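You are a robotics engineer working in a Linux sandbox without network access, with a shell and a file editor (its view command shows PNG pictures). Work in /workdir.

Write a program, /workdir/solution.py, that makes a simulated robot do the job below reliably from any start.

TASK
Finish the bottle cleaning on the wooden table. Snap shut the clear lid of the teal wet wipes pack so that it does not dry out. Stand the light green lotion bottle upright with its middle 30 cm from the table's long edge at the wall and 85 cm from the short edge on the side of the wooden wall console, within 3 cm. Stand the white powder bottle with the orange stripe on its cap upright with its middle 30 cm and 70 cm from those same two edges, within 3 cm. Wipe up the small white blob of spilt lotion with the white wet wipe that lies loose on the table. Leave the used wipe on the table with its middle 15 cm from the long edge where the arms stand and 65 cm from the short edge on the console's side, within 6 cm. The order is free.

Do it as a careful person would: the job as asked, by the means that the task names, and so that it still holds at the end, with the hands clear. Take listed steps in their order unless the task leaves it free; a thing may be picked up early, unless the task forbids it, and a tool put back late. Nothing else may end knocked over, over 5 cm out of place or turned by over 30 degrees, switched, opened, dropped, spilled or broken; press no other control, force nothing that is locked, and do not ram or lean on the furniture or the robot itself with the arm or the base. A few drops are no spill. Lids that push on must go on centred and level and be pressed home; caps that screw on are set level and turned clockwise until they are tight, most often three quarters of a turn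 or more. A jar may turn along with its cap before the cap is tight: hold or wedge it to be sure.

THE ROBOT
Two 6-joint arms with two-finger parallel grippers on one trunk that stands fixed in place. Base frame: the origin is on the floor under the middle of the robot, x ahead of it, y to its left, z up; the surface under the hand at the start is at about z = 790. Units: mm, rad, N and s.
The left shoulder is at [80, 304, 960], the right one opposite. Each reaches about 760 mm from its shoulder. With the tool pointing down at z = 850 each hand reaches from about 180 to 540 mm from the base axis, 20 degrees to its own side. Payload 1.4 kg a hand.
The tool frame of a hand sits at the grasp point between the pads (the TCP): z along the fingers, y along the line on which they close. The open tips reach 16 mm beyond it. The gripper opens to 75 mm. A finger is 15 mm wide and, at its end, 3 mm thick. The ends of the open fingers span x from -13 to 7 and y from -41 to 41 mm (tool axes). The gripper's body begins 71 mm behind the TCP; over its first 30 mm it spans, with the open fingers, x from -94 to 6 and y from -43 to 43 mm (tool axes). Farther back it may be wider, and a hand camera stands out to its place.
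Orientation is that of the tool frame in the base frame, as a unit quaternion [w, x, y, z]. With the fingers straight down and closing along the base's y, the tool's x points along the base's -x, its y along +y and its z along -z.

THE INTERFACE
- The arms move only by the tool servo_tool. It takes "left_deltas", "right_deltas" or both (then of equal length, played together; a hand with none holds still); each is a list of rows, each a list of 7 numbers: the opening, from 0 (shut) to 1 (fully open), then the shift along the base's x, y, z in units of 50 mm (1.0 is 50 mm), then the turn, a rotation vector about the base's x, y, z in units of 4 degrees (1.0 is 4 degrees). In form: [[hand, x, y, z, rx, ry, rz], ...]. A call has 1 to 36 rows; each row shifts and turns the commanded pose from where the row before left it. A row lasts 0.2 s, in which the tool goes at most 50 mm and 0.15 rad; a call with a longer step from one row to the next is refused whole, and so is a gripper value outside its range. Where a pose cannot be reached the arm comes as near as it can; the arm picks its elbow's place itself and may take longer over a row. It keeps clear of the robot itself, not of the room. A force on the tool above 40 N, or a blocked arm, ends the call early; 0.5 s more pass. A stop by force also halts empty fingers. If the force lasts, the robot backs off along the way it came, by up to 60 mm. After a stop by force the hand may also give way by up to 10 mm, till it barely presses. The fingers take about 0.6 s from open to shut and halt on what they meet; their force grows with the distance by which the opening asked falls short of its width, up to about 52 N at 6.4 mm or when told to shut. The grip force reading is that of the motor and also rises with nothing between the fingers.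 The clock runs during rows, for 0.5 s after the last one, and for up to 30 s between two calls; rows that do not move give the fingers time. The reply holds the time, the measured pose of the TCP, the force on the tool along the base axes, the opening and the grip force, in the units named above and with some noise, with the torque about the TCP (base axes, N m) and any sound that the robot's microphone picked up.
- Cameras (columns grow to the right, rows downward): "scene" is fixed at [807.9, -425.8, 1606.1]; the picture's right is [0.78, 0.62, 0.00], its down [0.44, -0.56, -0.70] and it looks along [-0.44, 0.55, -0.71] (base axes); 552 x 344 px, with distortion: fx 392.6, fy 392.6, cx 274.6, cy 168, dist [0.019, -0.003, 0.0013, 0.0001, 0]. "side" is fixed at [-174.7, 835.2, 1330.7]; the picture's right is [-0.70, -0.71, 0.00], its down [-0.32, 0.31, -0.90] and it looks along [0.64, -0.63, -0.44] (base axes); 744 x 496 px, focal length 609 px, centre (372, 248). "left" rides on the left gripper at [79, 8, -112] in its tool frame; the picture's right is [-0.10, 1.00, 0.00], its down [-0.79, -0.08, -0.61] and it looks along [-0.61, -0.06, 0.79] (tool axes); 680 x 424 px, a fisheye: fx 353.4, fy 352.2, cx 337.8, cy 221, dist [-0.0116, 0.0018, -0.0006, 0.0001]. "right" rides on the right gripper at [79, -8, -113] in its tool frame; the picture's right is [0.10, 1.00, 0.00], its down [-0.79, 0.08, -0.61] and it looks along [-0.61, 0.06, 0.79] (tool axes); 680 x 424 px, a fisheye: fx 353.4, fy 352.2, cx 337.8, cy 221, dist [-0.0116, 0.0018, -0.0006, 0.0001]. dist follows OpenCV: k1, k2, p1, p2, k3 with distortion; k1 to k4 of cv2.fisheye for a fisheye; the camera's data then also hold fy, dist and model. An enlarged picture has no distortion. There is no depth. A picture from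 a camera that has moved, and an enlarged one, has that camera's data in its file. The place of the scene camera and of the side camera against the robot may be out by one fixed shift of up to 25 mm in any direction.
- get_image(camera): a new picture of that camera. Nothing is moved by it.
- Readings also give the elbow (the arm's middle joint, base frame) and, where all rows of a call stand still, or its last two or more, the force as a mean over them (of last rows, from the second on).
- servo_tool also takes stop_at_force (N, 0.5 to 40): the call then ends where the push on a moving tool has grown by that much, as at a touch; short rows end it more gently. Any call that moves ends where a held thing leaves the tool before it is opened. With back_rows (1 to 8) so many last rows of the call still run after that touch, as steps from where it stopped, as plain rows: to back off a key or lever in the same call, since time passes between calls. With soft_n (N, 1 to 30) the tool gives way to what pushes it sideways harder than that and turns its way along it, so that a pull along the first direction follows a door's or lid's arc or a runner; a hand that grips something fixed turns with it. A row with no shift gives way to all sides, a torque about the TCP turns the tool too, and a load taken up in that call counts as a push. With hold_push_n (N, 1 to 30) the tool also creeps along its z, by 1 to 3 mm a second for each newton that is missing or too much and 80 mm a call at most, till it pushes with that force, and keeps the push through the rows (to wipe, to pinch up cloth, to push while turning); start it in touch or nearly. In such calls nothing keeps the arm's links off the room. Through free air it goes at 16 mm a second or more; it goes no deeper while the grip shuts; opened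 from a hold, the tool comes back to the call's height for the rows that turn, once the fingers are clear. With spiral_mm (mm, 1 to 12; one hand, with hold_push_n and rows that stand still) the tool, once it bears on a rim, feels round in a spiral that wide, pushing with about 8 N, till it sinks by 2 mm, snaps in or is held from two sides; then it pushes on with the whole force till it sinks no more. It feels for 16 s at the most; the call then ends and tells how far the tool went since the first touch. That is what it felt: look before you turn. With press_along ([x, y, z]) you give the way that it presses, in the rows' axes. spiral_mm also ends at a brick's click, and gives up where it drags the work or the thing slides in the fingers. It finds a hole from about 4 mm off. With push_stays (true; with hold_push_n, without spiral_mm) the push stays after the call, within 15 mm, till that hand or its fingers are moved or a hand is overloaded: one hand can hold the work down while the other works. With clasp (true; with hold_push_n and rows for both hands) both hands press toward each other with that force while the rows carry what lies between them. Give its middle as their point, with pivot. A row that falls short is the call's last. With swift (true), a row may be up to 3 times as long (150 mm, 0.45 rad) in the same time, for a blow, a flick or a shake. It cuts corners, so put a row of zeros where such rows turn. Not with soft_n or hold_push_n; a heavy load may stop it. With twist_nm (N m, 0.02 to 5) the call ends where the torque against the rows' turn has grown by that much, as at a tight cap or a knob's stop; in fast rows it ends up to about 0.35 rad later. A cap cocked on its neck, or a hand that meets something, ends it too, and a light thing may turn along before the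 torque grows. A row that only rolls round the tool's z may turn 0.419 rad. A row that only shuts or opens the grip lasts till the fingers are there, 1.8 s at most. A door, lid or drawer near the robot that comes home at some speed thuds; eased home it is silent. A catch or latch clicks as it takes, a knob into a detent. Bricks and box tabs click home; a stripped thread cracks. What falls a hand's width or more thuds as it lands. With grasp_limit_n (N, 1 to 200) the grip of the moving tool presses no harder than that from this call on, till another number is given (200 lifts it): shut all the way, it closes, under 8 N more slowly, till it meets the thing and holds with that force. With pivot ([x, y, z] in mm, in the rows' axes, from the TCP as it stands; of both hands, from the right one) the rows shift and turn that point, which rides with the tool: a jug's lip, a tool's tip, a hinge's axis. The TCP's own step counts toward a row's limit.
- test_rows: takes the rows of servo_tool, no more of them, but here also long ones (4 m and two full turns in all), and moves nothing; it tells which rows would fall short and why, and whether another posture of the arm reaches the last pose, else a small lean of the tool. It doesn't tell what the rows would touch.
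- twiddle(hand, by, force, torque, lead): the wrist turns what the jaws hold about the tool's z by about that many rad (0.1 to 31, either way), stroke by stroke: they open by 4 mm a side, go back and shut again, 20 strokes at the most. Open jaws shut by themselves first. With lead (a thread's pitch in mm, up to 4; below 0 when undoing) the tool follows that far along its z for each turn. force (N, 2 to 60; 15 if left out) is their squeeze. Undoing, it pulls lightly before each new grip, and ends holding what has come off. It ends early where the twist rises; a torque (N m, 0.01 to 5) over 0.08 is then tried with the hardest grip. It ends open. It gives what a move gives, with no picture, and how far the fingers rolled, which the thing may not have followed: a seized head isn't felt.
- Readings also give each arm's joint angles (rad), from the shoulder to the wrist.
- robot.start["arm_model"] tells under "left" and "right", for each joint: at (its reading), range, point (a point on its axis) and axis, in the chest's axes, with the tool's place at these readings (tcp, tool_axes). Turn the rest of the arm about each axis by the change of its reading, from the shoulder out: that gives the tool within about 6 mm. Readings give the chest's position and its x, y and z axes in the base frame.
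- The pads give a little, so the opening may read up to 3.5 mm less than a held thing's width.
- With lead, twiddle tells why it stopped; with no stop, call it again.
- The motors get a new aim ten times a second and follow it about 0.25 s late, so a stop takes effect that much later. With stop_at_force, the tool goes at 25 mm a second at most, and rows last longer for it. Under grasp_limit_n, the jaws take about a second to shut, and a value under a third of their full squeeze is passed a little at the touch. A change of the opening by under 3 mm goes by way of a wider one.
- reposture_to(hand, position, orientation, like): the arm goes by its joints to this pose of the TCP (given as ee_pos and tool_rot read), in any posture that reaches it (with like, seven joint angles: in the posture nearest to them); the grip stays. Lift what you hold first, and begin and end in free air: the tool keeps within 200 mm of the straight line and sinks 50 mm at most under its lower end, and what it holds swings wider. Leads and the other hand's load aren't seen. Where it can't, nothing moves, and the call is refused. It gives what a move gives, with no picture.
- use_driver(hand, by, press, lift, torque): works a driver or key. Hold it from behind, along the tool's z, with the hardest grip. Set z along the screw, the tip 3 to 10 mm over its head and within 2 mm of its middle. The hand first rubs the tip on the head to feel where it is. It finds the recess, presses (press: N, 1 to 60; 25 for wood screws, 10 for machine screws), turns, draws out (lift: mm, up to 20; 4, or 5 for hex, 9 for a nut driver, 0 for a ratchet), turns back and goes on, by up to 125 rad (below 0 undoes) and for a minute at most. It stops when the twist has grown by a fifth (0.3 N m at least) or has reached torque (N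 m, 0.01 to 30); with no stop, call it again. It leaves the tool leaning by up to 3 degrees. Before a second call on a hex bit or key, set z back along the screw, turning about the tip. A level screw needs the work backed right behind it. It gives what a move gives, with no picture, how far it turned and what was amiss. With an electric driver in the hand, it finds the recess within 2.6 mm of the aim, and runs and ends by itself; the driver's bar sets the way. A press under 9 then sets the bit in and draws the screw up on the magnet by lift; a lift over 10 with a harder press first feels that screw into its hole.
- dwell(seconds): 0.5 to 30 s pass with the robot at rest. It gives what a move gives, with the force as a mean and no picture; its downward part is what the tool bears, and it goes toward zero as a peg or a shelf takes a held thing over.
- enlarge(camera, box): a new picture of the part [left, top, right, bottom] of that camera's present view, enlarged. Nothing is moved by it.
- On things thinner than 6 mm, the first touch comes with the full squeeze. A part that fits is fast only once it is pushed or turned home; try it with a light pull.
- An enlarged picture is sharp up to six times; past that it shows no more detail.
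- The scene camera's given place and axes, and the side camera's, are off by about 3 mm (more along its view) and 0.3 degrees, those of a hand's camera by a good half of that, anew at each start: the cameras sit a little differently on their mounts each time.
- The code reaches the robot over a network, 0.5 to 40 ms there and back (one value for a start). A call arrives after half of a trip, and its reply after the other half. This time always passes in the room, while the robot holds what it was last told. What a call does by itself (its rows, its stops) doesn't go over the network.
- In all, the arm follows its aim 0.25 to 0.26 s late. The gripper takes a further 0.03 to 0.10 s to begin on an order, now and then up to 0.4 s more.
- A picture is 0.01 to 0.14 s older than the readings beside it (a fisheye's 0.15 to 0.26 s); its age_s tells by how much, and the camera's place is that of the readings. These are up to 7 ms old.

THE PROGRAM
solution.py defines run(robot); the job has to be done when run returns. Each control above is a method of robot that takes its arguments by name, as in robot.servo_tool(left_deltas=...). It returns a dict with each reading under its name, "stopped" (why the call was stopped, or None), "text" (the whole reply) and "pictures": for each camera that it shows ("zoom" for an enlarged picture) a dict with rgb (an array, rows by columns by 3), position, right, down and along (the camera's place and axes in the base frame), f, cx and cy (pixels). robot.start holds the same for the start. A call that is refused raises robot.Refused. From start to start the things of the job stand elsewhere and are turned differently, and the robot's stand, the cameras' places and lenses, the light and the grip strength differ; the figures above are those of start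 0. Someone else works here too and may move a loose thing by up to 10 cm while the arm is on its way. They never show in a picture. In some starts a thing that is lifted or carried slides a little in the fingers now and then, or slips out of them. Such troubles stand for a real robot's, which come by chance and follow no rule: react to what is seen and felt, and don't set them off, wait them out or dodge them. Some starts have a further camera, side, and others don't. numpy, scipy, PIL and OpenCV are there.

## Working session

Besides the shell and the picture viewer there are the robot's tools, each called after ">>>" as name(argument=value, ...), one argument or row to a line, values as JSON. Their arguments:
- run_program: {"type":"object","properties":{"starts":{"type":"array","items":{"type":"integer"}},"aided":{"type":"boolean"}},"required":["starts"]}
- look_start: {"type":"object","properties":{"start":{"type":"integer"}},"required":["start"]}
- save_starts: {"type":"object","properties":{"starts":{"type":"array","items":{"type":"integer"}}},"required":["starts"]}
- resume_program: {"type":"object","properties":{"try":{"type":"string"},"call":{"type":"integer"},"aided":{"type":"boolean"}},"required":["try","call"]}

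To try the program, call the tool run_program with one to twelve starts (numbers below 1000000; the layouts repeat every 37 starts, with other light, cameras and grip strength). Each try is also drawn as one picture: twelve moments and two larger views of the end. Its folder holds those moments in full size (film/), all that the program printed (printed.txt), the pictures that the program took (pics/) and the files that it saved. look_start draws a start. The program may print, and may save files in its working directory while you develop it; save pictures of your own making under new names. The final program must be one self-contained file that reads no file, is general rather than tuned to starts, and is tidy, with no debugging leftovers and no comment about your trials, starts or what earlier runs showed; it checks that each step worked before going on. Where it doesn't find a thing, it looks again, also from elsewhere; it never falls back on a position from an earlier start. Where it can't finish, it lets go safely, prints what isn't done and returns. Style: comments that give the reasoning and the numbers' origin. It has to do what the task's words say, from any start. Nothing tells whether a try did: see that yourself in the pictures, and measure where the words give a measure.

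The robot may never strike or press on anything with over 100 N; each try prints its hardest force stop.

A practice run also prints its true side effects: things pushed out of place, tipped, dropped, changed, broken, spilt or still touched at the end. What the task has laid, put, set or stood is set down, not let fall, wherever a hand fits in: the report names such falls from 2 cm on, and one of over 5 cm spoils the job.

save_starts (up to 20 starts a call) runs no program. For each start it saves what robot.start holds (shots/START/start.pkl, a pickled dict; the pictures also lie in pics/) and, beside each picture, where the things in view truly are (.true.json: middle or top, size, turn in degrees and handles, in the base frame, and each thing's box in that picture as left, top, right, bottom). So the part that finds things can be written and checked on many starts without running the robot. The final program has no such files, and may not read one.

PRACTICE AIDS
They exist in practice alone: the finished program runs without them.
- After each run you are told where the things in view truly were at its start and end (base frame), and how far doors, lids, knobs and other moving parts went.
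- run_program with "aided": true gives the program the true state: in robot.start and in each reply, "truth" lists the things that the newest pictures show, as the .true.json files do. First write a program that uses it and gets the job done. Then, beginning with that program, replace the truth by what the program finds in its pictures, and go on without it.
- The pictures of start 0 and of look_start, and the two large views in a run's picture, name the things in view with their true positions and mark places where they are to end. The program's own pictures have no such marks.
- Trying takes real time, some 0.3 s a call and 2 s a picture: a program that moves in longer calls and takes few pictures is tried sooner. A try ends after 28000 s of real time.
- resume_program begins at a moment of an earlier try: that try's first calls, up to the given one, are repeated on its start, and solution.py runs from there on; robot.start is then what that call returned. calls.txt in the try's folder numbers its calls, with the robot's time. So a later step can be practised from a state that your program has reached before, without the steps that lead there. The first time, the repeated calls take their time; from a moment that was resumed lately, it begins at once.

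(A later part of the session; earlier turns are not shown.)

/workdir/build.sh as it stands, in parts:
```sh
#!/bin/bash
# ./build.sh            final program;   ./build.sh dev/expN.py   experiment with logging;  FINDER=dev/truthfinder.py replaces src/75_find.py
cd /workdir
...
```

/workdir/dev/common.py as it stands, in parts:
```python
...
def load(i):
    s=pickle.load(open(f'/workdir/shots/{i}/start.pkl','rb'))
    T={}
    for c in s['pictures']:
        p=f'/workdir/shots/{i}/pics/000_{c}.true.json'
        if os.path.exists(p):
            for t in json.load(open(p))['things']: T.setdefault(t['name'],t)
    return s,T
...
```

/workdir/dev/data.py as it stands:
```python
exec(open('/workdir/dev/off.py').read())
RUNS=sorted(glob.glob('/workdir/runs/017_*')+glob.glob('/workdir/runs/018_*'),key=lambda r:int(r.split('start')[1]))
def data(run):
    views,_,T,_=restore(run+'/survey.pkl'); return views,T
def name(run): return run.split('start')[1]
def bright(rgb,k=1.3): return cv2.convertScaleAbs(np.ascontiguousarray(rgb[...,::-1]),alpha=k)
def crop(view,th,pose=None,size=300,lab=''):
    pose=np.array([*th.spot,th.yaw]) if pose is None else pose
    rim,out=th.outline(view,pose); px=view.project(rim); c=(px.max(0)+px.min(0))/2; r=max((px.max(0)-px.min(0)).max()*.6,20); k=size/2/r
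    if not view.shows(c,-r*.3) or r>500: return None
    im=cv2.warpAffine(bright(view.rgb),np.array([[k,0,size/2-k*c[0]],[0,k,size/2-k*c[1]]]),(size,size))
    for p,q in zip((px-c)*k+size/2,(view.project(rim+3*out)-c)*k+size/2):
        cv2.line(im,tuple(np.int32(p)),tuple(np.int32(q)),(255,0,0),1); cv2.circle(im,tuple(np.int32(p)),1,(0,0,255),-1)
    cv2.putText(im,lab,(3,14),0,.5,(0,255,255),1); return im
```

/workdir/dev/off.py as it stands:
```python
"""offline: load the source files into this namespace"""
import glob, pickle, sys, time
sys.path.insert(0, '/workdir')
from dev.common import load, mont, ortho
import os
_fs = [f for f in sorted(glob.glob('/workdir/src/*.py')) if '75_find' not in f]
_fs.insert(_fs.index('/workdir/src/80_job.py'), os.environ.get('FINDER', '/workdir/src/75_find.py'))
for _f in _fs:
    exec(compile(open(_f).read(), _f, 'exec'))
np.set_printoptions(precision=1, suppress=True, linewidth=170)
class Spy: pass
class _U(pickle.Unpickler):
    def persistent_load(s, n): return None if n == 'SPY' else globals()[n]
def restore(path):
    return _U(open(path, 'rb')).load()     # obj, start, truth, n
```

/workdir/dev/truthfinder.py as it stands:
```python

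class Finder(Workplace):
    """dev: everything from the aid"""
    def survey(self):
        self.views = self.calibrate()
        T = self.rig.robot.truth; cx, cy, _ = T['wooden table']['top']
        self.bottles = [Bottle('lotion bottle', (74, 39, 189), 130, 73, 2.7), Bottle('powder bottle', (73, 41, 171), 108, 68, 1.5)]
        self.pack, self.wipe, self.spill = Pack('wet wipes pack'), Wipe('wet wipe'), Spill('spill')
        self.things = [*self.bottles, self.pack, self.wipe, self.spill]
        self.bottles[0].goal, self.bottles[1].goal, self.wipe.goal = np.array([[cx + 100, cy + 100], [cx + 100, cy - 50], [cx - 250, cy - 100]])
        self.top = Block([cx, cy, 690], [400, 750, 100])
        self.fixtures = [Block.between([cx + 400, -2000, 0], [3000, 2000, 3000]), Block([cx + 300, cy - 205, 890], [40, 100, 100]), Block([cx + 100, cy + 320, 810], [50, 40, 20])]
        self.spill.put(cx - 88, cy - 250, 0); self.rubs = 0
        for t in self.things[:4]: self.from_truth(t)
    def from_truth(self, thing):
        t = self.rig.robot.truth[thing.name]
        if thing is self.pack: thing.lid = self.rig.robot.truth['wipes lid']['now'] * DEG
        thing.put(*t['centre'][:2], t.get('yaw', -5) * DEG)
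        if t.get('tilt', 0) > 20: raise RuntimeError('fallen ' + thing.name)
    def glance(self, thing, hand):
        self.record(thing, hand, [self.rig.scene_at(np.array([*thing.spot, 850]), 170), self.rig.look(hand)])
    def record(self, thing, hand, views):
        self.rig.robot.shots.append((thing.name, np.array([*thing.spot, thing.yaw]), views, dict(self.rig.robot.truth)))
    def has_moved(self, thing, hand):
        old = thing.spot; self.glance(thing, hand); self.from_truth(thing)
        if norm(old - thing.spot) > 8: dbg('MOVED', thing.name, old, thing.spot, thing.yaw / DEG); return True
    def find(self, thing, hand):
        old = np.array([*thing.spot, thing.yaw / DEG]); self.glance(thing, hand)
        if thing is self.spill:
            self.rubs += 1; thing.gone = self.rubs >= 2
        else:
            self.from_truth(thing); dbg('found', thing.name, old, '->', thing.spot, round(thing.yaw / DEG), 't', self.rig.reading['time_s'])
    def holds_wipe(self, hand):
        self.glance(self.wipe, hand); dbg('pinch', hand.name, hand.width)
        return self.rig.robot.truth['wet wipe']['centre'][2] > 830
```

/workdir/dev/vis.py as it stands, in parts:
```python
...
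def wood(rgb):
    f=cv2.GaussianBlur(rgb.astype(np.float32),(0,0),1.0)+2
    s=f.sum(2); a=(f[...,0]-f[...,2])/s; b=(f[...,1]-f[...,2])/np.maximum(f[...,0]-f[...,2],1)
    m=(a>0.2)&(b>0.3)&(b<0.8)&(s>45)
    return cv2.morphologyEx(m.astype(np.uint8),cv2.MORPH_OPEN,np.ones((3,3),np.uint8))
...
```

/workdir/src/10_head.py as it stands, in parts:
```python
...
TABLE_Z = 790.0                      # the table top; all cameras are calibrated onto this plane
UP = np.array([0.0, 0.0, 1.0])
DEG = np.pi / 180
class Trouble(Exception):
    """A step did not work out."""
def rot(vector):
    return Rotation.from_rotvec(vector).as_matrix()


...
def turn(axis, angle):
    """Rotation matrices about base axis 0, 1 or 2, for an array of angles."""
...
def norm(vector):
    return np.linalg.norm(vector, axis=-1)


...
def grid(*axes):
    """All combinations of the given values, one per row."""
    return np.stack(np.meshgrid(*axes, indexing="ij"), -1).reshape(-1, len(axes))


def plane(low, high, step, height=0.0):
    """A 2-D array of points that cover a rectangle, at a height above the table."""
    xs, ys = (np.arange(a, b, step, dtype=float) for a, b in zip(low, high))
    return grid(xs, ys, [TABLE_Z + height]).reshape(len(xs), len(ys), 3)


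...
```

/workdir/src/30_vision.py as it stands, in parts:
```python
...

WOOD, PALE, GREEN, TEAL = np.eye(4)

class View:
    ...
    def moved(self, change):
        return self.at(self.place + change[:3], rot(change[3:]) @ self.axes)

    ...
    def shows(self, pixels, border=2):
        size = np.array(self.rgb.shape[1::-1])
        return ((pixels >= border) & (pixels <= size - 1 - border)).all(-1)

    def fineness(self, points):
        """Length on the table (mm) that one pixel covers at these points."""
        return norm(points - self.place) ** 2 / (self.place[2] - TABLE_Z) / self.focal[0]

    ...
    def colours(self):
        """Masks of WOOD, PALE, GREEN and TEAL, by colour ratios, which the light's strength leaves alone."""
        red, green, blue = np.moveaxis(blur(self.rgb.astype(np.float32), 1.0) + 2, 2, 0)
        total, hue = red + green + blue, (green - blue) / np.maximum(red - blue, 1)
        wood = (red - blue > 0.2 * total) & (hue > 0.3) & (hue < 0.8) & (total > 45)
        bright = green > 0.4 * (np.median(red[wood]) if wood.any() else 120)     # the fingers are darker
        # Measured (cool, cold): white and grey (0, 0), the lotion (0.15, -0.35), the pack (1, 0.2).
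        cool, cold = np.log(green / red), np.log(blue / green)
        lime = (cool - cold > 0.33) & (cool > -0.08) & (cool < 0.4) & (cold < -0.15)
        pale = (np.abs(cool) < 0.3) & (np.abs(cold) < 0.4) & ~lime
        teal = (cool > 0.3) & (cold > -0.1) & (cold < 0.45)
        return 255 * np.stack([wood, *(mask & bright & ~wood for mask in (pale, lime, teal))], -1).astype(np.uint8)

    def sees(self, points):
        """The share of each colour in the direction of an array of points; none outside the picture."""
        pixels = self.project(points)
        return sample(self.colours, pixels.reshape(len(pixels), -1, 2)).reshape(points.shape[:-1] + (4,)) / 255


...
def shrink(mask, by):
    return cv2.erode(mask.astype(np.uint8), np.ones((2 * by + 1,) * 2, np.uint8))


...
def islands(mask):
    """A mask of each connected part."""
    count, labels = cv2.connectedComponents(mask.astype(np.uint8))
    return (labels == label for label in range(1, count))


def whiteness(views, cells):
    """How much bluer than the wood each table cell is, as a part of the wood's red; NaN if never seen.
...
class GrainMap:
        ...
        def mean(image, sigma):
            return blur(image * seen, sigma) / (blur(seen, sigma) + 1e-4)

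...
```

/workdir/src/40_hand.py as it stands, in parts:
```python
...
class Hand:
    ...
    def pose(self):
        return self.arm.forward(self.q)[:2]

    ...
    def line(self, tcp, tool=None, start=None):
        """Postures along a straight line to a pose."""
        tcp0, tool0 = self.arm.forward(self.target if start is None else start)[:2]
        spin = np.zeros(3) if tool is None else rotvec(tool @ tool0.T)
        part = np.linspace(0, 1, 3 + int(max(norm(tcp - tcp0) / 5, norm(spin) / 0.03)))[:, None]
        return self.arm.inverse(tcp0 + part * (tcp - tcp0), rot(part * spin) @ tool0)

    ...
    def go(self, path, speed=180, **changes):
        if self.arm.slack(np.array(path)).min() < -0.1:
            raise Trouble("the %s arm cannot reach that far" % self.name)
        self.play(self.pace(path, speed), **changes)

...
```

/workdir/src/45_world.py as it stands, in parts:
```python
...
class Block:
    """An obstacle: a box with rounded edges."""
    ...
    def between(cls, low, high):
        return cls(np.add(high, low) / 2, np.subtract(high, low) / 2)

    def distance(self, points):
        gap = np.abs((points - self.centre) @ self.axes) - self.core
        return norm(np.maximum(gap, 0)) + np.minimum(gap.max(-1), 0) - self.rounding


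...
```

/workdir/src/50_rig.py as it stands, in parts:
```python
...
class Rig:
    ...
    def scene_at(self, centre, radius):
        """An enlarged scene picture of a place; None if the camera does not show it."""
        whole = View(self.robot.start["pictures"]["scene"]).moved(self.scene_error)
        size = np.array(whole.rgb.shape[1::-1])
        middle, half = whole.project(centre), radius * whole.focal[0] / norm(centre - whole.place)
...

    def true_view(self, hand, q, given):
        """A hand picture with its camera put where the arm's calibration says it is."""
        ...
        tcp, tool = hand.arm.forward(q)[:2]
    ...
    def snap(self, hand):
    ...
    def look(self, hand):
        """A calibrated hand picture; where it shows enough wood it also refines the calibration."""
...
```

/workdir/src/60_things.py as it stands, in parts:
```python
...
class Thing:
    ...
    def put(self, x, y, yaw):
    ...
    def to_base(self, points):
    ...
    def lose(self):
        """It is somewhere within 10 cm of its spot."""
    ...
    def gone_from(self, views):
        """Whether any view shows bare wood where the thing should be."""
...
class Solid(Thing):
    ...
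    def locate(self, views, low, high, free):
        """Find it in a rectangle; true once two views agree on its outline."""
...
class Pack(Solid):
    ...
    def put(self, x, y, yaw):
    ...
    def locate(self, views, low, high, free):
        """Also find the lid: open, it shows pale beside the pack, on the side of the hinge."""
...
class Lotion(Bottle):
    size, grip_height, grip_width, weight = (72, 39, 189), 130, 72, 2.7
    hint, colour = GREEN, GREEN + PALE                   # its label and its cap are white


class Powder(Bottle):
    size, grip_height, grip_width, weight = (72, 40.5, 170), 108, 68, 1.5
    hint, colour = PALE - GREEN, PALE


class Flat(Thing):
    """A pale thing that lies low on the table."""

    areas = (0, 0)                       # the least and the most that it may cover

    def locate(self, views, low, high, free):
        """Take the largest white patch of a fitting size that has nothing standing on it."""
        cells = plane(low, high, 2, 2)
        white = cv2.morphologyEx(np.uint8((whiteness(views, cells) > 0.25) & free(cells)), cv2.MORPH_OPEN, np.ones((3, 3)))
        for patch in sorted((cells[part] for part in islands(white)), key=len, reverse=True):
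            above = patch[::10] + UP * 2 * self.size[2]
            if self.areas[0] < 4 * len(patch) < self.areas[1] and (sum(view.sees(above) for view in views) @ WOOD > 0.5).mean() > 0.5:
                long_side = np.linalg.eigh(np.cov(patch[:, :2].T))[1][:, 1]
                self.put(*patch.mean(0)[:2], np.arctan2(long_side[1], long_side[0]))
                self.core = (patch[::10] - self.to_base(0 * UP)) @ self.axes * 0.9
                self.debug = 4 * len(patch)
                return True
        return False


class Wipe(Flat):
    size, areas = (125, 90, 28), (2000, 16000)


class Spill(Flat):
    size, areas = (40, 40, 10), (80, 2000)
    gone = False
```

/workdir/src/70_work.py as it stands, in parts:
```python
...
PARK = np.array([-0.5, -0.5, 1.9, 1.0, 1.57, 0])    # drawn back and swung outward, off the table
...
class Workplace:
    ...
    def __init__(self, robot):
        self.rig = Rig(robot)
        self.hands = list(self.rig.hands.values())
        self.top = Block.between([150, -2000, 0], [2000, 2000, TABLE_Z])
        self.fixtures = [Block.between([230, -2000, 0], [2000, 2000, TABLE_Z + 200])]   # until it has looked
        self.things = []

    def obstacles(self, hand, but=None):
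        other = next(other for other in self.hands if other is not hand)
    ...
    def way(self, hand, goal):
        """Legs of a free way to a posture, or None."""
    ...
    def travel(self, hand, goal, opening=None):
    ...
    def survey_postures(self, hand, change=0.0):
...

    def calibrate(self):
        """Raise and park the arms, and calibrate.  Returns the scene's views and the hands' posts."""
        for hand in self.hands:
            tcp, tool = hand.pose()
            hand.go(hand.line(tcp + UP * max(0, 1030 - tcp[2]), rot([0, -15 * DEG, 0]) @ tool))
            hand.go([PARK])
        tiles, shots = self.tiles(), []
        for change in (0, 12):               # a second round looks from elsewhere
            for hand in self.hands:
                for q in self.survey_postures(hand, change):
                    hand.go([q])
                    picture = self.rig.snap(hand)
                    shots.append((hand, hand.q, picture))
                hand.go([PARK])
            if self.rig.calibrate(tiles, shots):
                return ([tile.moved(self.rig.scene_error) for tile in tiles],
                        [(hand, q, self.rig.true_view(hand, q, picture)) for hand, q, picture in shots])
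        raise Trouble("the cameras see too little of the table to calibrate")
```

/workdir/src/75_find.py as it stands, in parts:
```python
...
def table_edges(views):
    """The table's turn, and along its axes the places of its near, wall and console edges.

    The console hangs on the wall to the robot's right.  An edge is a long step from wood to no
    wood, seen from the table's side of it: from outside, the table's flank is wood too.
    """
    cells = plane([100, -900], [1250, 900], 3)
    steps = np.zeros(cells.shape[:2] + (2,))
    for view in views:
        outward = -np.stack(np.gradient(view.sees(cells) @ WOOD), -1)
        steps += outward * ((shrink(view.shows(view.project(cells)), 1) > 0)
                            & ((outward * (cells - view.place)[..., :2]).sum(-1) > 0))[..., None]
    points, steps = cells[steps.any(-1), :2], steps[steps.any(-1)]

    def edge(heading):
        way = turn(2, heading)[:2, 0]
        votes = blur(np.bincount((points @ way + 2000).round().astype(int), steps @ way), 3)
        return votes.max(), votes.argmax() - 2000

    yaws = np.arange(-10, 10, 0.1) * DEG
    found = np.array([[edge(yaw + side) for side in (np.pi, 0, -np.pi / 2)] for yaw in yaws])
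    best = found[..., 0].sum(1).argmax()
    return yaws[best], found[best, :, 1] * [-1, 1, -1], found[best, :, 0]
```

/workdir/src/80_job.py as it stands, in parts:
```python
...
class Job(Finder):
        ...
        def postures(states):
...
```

View /workdir/dev/m0.png

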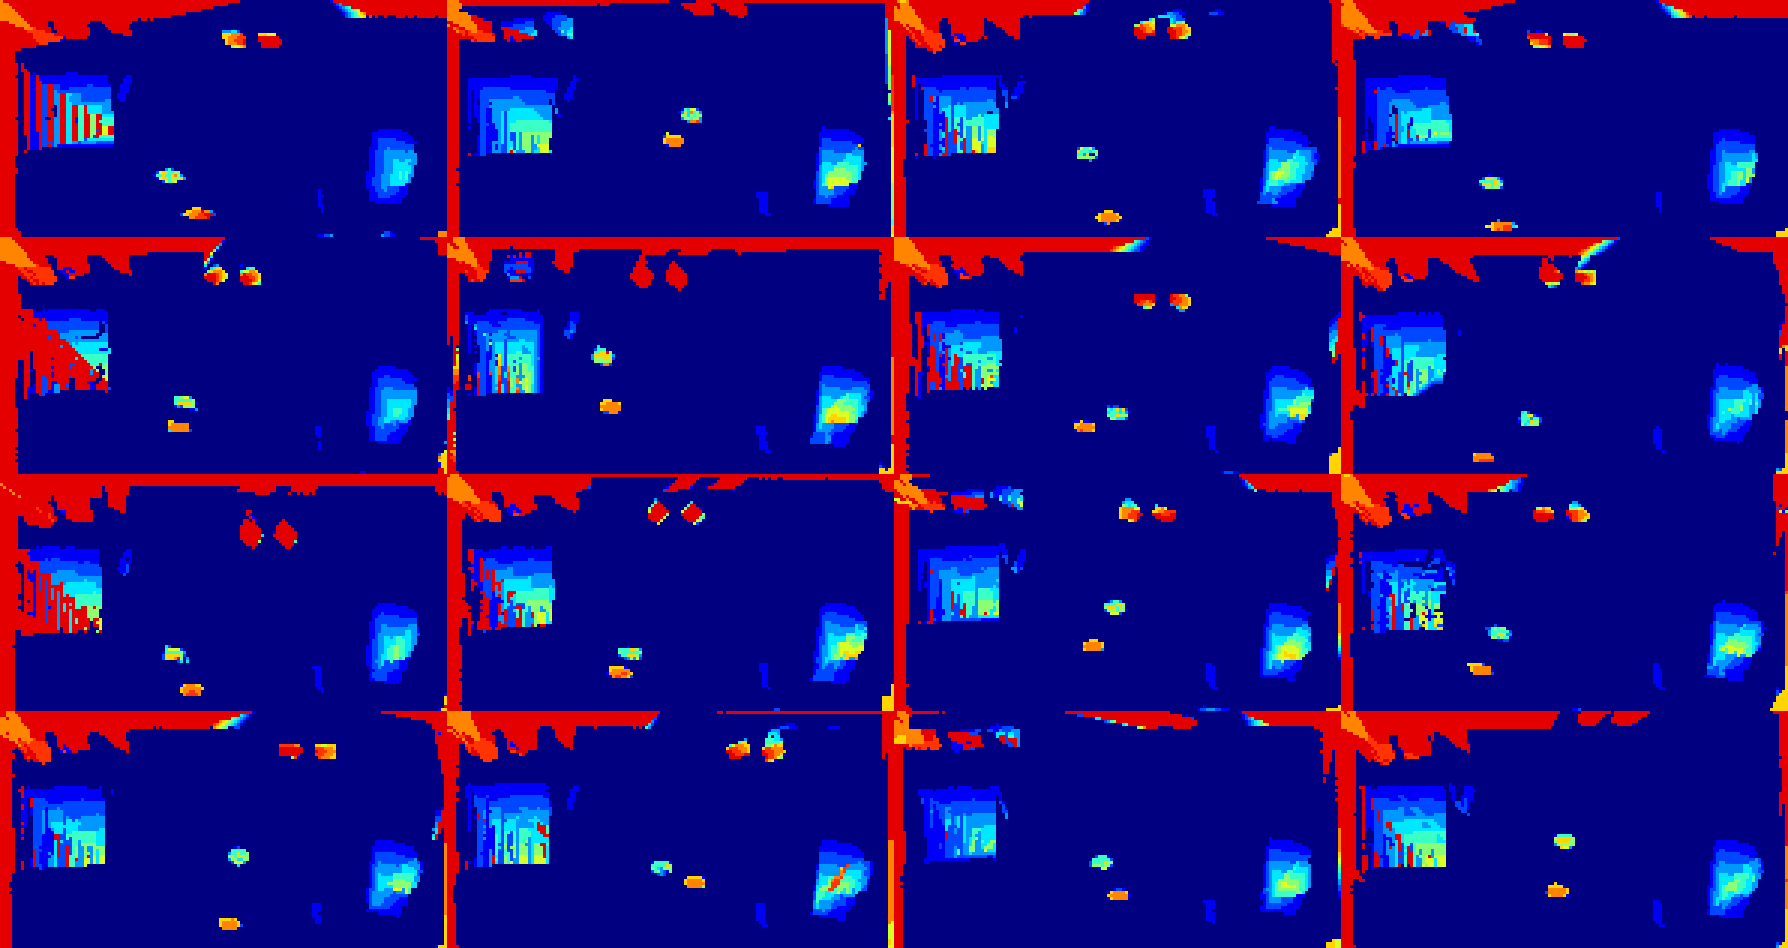

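```bash
cd /workdir; python3 - <<'EOF'
s=open('src/30_vision.py').read()
s=s.replace("WOOD, PALE, GREEN, TEAL = np.eye(4)","WOOD, PALE, LIME, TEAL, MAT = np.eye(5)")
s=s.replace("Masks of WOOD, PALE, GREEN and TEAL, by colour ratios, which the light's strength leaves alone.","A mask for each of the five colours, by ratios, which the light's strength leaves alone.")
s=s.replace('''        # Measured (cool, cold): white and grey (0, 0), the lotion (0.15, -0.35), the pack (1, 0.2).
''','''        # Measured (cool, cold): white and grey (0, 0), the lotion bottle (0.15, -0.35), the pack
        # (1, 0.2), the green mat (0.6, -0.5).
''')
s=s.replace('''        return 255 * np.stack([wood, *(mask & bright & ~wood for mask in (pale, lime, teal))], -1).astype(np.uint8)
''','''        masks = [wood, pale & bright & ~wood, lime & bright, teal & bright, (cool > 0.35) & (cold < -0.25)]
        return 255 * np.stack(masks, -1).astype(np.uint8)
''').replace("points.shape[:-1] + (4,)","points.shape[:-1] + (5,)")
open('src/30_vision.py','w').write(s)
s=open('src/60_things.py').read()
s=s.replace("GREEN, GREEN + PALE            ","LIME, LIME + PALE              ").replace("PALE - GREEN","PALE - LIME")
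s=s.replace("    areas = (0, 0)                       # the least and the most that it may cover","    areas, white = (0, 0), 0             # the least and most that it may cover; its least whiteness")
s=s.replace("whiteness(views, cells) > 0.25","whiteness(views, cells) > self.white")
s=s.replace("size, areas = (125, 90, 28), (2000, 16000)","size, areas, white = (125, 90, 28), (2000, 16000), 0.25")
a=s.index("class Spill")
s=s[:a]+'''class Spill(Flat):
    size, areas, white = (40, 40, 10), (60, 2000), 0.7
    gone = False

    def inspect(self, views, low, high, free):
        """Aim at what is left in a rectangle; even a thin film is 0.12 whiter than the wood."""
        cells = plane(low, high, 1)
        white = np.where(free(cells), whiteness(views, cells), 0)
        left = [cells[part] for part in islands(shrink(white > 0.12, 1))]
        self.gone = not left and np.isnan(white).mean() < 0.03       # knots in the wood count as unseen
        self.debug = sorted(len(part) for part in left), np.isnan(white).mean(), white
        if left:
            self.put(*max(left, key=len).mean(0)[:2], 0)
'''
open('src/60_things.py','w').write(s)
s=open('src/75_find.py').read()
s=s.replace("found[best, :, 1] * [-1, 1, -1], found[best, :, 0]","found[best, :, 1] * [-1, 1, -1], found[best, :, 0].min()")
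s=s.replace("places of its near, wall and console edges.","places of its near, wall and console edges,\n    and how strongly the weakest of them shows.")
s+='''

class Finder(Workplace):
    """Finds the table and the things on it, and finds them again when they have moved."""

    def __init__(self, robot):
        super().__init__(robot)
        self.bottles = [Lotion("lotion bottle"), Powder("powder bottle")]
        self.pack, self.wipe, self.spill = Pack("wipes pack"), Wipe("wet wipe"), Spill("spilt lotion")
        self.things = [*self.bottles, self.pack, self.wipe, self.spill]
        self.posts = []                      # (hand, posture, view) of the first look round

    def survey(self):
        for views in self.look_round():
            if self.measure_table(views) and all([thing.locate(views, *self.area, self.free(thing))
                                                  for thing in self.things]):
                break
        if self.area is None:
            raise Trouble("the table's edges are not to be seen")
        self.fixtures += self.bystanders(views)

    def measure_table(self, views):
        yaw, (near, wall, side), strength = table_edges(views)
        if strength < 25:                    # as much as 60 cm of edge in one view
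            return False
        axes = turn(2, yaw)
        goals = [[wall - 300, side + 850], [wall - 300, side + 700], [near + 150, side + 650]]
        self.bottles[0].goal, self.bottles[1].goal, self.wipe.goal = goals @ axes[:2, :2].T
        # The far short edge is of no concern: 1.5 m is more than the arms span.
        self.top = Block(axes @ [(near + wall) / 2, side + 750, TABLE_Z / 2], [(wall - near) / 2, 750, TABLE_Z / 2], axes)
        self.fixtures = [Block(axes @ [wall + 500, 0, 0], [500, 3000, 3000], axes)]
        self.area = axes[:2, :2] @ [near, side], axes[:2, :2] @ [wall, side + 1500]
        return True

    def free(self, thing):
        """A test of which table cells a thing may lie on: those that no other thing covers."""
        blocks = [block for other in self.things if other not in (thing, self.spill) for block in other.blocks]
        return lambda cells: np.all([self.top.distance(cells - UP * 20) < -10,
                                     *(block.distance(cells + UP * 10) > 8 for block in blocks)], 0)

    def bystanders(self, views):
        """Blocks round all else that stands in reach: there no view sees through to table or mat."""
        cells = plane(*self.area, 10)
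        solid, tops = self.top.distance(cells - UP * 50) < -40, cells.copy()
        for height in range(20, 240, 20):
            solid &= sum(view.sees(cells + UP * height) for view in views) @ (WOOD + MAT) < 0.8
            tops[solid, 2] = TABLE_Z + height + 20
        others = self.free(None)(cells) | (self.top.distance(cells - UP * 20) > -11)
        points = np.vstack([np.zeros((0, 3)), *(tops[part] for part in islands(tops[..., 2] > TABLE_Z)
                                                if others[part].all() and part.sum() > 3)])
        points = points[np.min([norm(points - hand.arm.base) for hand in self.hands], 0) < 900]
        squares = points[:, :2] // 150
        parts = [points[(squares == square).all(1)] for square in np.unique(squares, axis=0)]
        return [Block.between(part.min(0) - [10, 10, 300], part.max(0) + [10, 10, 0]) for part in parts]

    def glance(self, thing, hand):
        """What the scene camera and a hand's camera show of a thing, with nothing moved."""
        scene = self.rig.scene_at(thing.to_base(UP * thing.size[2] / 2), max(thing.size) / 2 + 120)
        return [view for view in (scene, self.rig.look(hand)) if view]

    def looks(self, thing, hand, views):
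        """Yield the views, and again with one more from each post that overlooks the thing, best first."""
        yield views
        around = thing.to_base(grid([-60, 0, 60], [-60, 0, 60], [0]))
        posts = [post for post in self.posts if post[2].sees(around).sum(1).mean() > 0.7]
        posts.sort(key=lambda post: post[2].fineness(around[4]) + 3 * (post[0] is not hand))
        for other, q, _ in posts[:5]:
            if norm(other.target - q) > 0.1 and self.way(other, q):
                self.travel(other, q)
                views = [*views, self.rig.look(other)]
                yield views

    def find(self, thing, hand, views=None):
        thing.lose()
        spot = thing.spot
        for views in self.looks(thing, hand, views or self.glance(thing, hand)):
            reach = max(thing.size[:2]) / 2 + 70 * max(len(views), 2)
            if thing.locate(views, spot - reach, spot + reach, self.free(thing)):
                return
        raise Trouble("the %s is not to be found" % thing.name)

    def anything_moved(self, thing, hand):
        """Look before touching a thing; whatever has moved meanwhile is found again."""
        views = self.glance(thing, hand)
        wide = [self.rig.scene(), views[-1]]
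        others = [other for other in (*self.bottles, self.pack, self.wipe)
                  if other is not thing and other.blocks and other.gone_from(wide)]
        for other in others:
            other.lose()
        shifted = thing.shifted(views)
        if shifted:
            self.find(thing, hand, views)
        for other in others:
            self.find(other, hand)
        return shifted or bool(others)
'''
open('src/75_find.py','w').write(s)

s=open('src/70_work.py').read()
a=s.index("    def calibrate(self):")
s=s[:a]+'''    def look_round(self):
        """Park the arms and look round the table, calibrating on the way; yields the views.

        Asked again, it adds pictures from other postures.
        """
        for hand in self.hands:
            tcp, tool = hand.pose()
            hand.go(hand.line(tcp + UP * max(0, 1030 - tcp[2]), rot([0, -15 * DEG, 0]) @ tool))
            hand.go([PARK])
        for change in (0, 12, -12):
            tiles, shots = self.tiles(), []
            for hand in self.hands:
                for q in self.survey_postures(hand, change):
                    hand.go([q])
                    picture = self.rig.snap(hand)
                    shots.append((hand, hand.q, picture))
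                hand.go([PARK])
            if self.rig.calibrate(tiles, shots):
                self.posts = [(hand, q, self.rig.true_view(hand, q, picture)) for hand, q, picture in shots]
                yield [tile.moved(self.rig.scene_error) for tile in tiles] + [post[2] for post in self.posts]
'''
s=s.replace("        self.things = []\n","        self.things = []\n        self.posts = []                      # (hand, posture, view) of each picture of the look round\n")
s=s.replace("Asked again, it adds pictures from other postures.","Asked again, it looks afresh from other postures.")
open('src/70_work.py','w').write(s)
s=open('src/75_find.py').read()
s=s.replace("        self.posts = []                      # (hand, posture, view) of the first look round\n","        self.area = None                     # two opposite corners of the table\n")
open('src/75_find.py','w').write(s)
EOF
cat > dev/c13.py <<'EOF'
exec(open('/workdir/dev/data.py').read())
OFF=pickle.load(open('dev/off.pkl','rb'))
class R0: pass
def job_of(run):
    V,T=data(run); V=[v for k,v in enumerate(V) if k not in(12,20)] if int(run.split('/')[-1][:3])<21 else V
    r=R0(); r.start=pickle.load(open(run+'/log.pkl','rb'))[0]; job=Job(r); job.look_round=lambda:[V]; job.survey(); return job,T
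if __name__=='__main__':
  for run in RUNS:
    t0=time.time(); job,T=job_of(run); cx,cy,_=T['wooden table']['top']; off=OFF[name(run)][:2]
    print(name(run),[t.spot is not None for t in job.things].count(True),'blob',job.spill.spot-off-[cx-80,cy-250],job.spill.debug,[(*map(int,b.centre[:2]-[cx,cy]),*map(int,b.core[:2]),int(b.centre[2]+b.core[2]-790)) for b in job.fixtures[1:] if b.centre[0]-b.core[0]<cx+230],len(job.fixtures),round(time.time()-t0))
EOF
python3 dev/c13.py
```

```text
0 5 blob [357.5 482.5] 272 [(-322, 711, 25, 10, 240), (-297, 711, 10, 10, 240), (112, 346, 40, 25, 40), (152, 331, 10, 10, 40)] 7 6
1 5 blob [-1.6  0.3] 304 [] 2 6
2 5 blob [-0.2 -0.5] 296 [(83, 354, 20, 15, 40), (138, 689, 15, 20, 240)] 10 6
3 5 blob [394.7 671.5] 1992 [] 4 6
5 4 blob [140.6 479.1] 1528 [(-164, 93, 20, 15, 180), (-164, 133, 20, 34, 200), (-139, 93, 15, 15, 120), (-139, 133, 15, 34, 180), (-64, 648, 70, 40, 240), (15, 638, 20, 30, 240)] 11 7
7 5 blob [152.7 592.1] 364 [(101, 327, 40, 20, 60), (251, -32, 50, 40, 240), (256, 67, 45, 70, 240)] 9 7
9 5 blob [-0.5 -1.1] 280 [(-9, 689, 15, 15, 240), (50, 684, 55, 20, 240), (180, -175, 35, 80, 240), (185, -80, 30, 25, 240)] 7 7
11 5 blob [-0.5  0.1] 272 [(-145, 692, 30, 15, 240), (-140, 707, 35, 10, 240), (234, -77, 20, 35, 240), (229, 17, 25, 70, 240)] 8 6
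14 5 blob [-0.8  0.4] 328 [(-94, 675, 45, 35, 240), (90, 335, 10, 15, 40), (-29, 685, 30, 25, 240), (195, -209, 55, 40, 240), (195, -94, 55, 45, 240), (115, 335, 25, 15, 40)] 8 6
24 4 blob [-0.4 -0.9] 296 [(-203, 132, 25, 45, 200), (66, 677, 45, 10, 240), (261, -22, 40, 80, 240)] 11 6
53 5 blob [  15.6 -405.8] 740 [(109, 339, 35, 20, 40)] 9 6
56 5 blob [-17.5 603.1] 928 [(269, -42, 40, 40, 240)] 5 6
59 5 blob [-1.  0.] 248 [(241, -361, 15, 20, 220), (241, -271, 15, 80, 240)] 7 6
64 4 blob [ 414.2 -336.5] 156 [(-134, 14, 35, 40, 180), (-129, 54, 10, 10, 60), (235, -320, 15, 75, 240), (235, -225, 15, 30, 240)] 9 6
68 5 blob [   3.5 -412.6] 1776 [] 4 6
72 5 blob [ 73.6 559.3] 328 [(-153, 696, 15, 10, 240), (-108, 706, 59, 10, 240), (81, 346, 20, 20, 40), (-33, 706, 25, 10, 240), (126, 336, 34, 30, 40)] 7 7
```

```bash
cd /workdir && ls -la . src dev | head -120 && wc -l src/*.py
```

```text
.:
total 116
drwxr-xr-x  9 agent agent  4096 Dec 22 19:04 .
drwxr-xr-x 22 root  root   4096 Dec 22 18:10 ..
drwxr-xr-x  2 agent agent  4096 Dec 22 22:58 __pycache__
-rwxr-xr-x  1 agent agent   425 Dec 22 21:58 build.sh
drwxr-xr-x  2 agent agent  4096 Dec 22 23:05 dev
drwxr-xr-x  2 agent agent  4096 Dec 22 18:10 pics
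drwxr-xr-x 40 agent agent  4096 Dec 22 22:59 runs
drwxr-xr-x 42 agent agent  4096 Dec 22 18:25 shots
-rw-r--r--  1 agent agent 67307 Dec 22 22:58 solution.py
drwxr-xr-x  2 agent agent  4096 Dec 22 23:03 src
drwxr-xr-x  3 agent agent  4096 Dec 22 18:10 start0

dev:
total 15292
drwxr-xr-x 2 agent agent    4096 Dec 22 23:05 .
drwxr-xr-x 9 agent agent    4096 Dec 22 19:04 ..
-rw-r--r-- 1 agent agent 1596966 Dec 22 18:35 a1.png
-rw-r--r-- 1 agent agent     632 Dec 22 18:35 a1.py
-rw-r--r-- 1 agent agent 1524237 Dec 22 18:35 a2.png
-rw-r--r-- 1 agent agent    1247 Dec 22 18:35 a2.py
-rw-r--r-- 1 agent agent  373058 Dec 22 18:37 a3.pkl
-rw-r--r-- 1 agent agent    1071 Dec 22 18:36 a3.py
-rw-r--r-- 1 agent agent  925572 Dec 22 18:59 a4.pkl
-rw-r--r-- 1 agent agent     821 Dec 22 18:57 a4.py
-rw-r--r-- 1 agent agent    2659 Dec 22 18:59 a5.py
-rw-r--r-- 1 agent agent    1386 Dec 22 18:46 a6.py
-rw-r--r-- 1 agent agent     619 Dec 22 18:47 a7.py
-rw-r--r-- 1 agent agent    3001 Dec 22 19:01 a8.py
-rw-r--r-- 1 agent agent  771244 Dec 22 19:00 a9.png
-rw-r--r-- 1 agent agent     831 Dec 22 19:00 a9.py
-rw-r--r-- 1 agent agent     742 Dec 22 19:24 b1.py
-rw-r--r-- 1 agent agent     813 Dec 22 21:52 b2.py
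-rw-r--r-- 1 agent agent    1886 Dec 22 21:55 b3.py
-rw-r--r-- 1 agent agent    1207 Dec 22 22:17 b4.py
-rw-r--r-- 1 agent agent    1926 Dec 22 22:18 b5.py
-rw-r--r-- 1 agent agent    1279 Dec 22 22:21 c1.py
-rw-r--r-- 1 agent agent     677 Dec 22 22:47 c10.py
-rw-r--r-- 1 agent agent    1007 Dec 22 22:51 c11.py
-rw-r--r-- 1 agent agent    1580 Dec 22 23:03 c12.py
-rw-r--r-- 1 agent agent     810 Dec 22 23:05 c13.py
-rw-r--r-- 1 agent agent     871 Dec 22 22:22 c2.py
-rw-r--r-- 1 agent agent     530 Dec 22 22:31 c3.py
-rw-r--r-- 1 agent agent     720 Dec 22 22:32 c4.py
-rw-r--r-- 1 agent agent    3498 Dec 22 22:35 c5.py
-rw-r--r-- 1 agent agent     709 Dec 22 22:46 c6.py
-rw-r--r-- 1 agent agent     529 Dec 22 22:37 c7.py
-rw-r--r-- 1 agent agent    1329 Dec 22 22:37 c8.py
-rw-r--r-- 1 agent agent     374 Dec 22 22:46 c9.py
-rw-r--r-- 1 agent agent     550 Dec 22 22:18 cal0.pkl
-rw-r--r-- 1 agent agent     550 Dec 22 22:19 cal1.pkl
-rw-r--r-- 1 agent agent     550 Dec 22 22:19 cal2.pkl
-rw-r--r-- 1 agent agent     550 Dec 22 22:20 cal24.pkl
-rw-r--r-- 1 agent agent    1820 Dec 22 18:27 common.py
-rw-r--r-- 1 agent agent    1029 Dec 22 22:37 data.py
-rw-r--r-- 1 agent agent    3754 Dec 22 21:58 dry.py
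-rw-r--r-- 1 agent agent    1816 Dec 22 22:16 dry.txt
-rw-r--r-- 1 agent agent    1748 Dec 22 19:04 exp1.py
-rw-r--r-- 1 agent agent    1653 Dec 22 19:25 exp2.py
-rw-r--r-- 1 agent agent    2028 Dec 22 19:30 exp3.py
-rw-r--r-- 1 agent agent    1650 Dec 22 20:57 exp4.py
-rw-r--r-- 1 agent agent     468 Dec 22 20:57 exp4b.py
-rw-r--r-- 1 agent agent     886 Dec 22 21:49 exp5.py
-rw-r--r-- 1 agent agent    1655 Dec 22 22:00 exp6.py
-rw-r--r-- 1 agent agent     261 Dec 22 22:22 exp7.py
-rw-r--r-- 1 agent agent    1502 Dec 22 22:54 exp8.py
-rw-r--r-- 1 agent agent    1044 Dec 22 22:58 exp9.py
-rw-r--r-- 1 agent agent    5197 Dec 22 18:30 head.py
-rw-r--r-- 1 agent agent    2136 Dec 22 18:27 kin.py
-rw-r--r-- 1 agent agent  133114 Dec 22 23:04 m0.png
-rw-r--r-- 1 agent agent 2643305 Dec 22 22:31 m1.png
-rw-r--r-- 1 agent agent 3105129 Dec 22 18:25 m2.png
-rw-r--r-- 1 agent agent 2005613 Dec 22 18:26 m3.png
-rw-r--r-- 1 agent agent     790 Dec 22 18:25 mont.py
-rw-r--r-- 1 agent agent     542 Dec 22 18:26 mont2.py
-rw-r--r-- 1 agent agent 2297594 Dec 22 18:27 o1.png
-rw-r--r-- 1 agent agent     580 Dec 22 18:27 o1.py
-rw-r--r-- 1 agent agent    1059 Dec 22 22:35 off.pkl
-rw-r--r-- 1 agent agent     680 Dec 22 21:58 off.py
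-rw-r--r-- 1 agent agent     856 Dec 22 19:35 pm.py
-rw-r--r-- 1 agent agent     691 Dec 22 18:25 summ.py
-rw-r--r-- 1 agent agent     889 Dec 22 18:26 summ2.py
-rw-r--r-- 1 agent agent    1226 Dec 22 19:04 survey0.py
-rw-r--r-- 1 agent agent     720 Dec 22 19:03 t_kin.py
-rw-r--r-- 1 agent agent    2363 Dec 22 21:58 truthfinder.py
-rw-r--r-- 1 agent agent    5939 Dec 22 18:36 vis.py
-rw-r--r-- 1 agent agent    2060 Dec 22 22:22 wrap.py

src:
total 100
drwxr-xr-x 2 agent agent  4096 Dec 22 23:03 .
drwxr-xr-x 9 agent agent  4096 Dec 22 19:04 ..
-rw-r--r-- 1 agent agent  2253 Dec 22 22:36 10_head.py
-rw-r--r-- 1 agent agent  5510 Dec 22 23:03 20_arm.py
-rw-r--r-- 1 agent agent 11127 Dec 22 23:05 30_vision.py
-rw-r--r-- 1 agent agent  6051 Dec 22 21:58 40_hand.py
-rw-r--r-- 1 agent agent  4674 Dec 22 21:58 45_world.py
-rw-r--r-- 1 agent agent  6197 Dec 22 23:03 50_rig.py
-rw-r--r-- 1 agent agent 11628 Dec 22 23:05 60_things.py
-rw-r--r-- 1 agent agent  5266 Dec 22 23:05 70_work.py
-rw-r--r-- 1 agent agent  6536 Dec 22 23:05 75_find.py
-rw-r--r-- 1 agent agent 12518 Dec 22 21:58 80_job.py
   75 src/10_head.py
   98 src/20_arm.py
  222 src/30_vision.py
  112 src/40_hand.py
   95 src/45_world.py
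  119 src/50_rig.py
  230 src/60_things.py
   97 src/70_work.py
  123 src/75_find.py
  235 src/80_job.py
 1406 total
```

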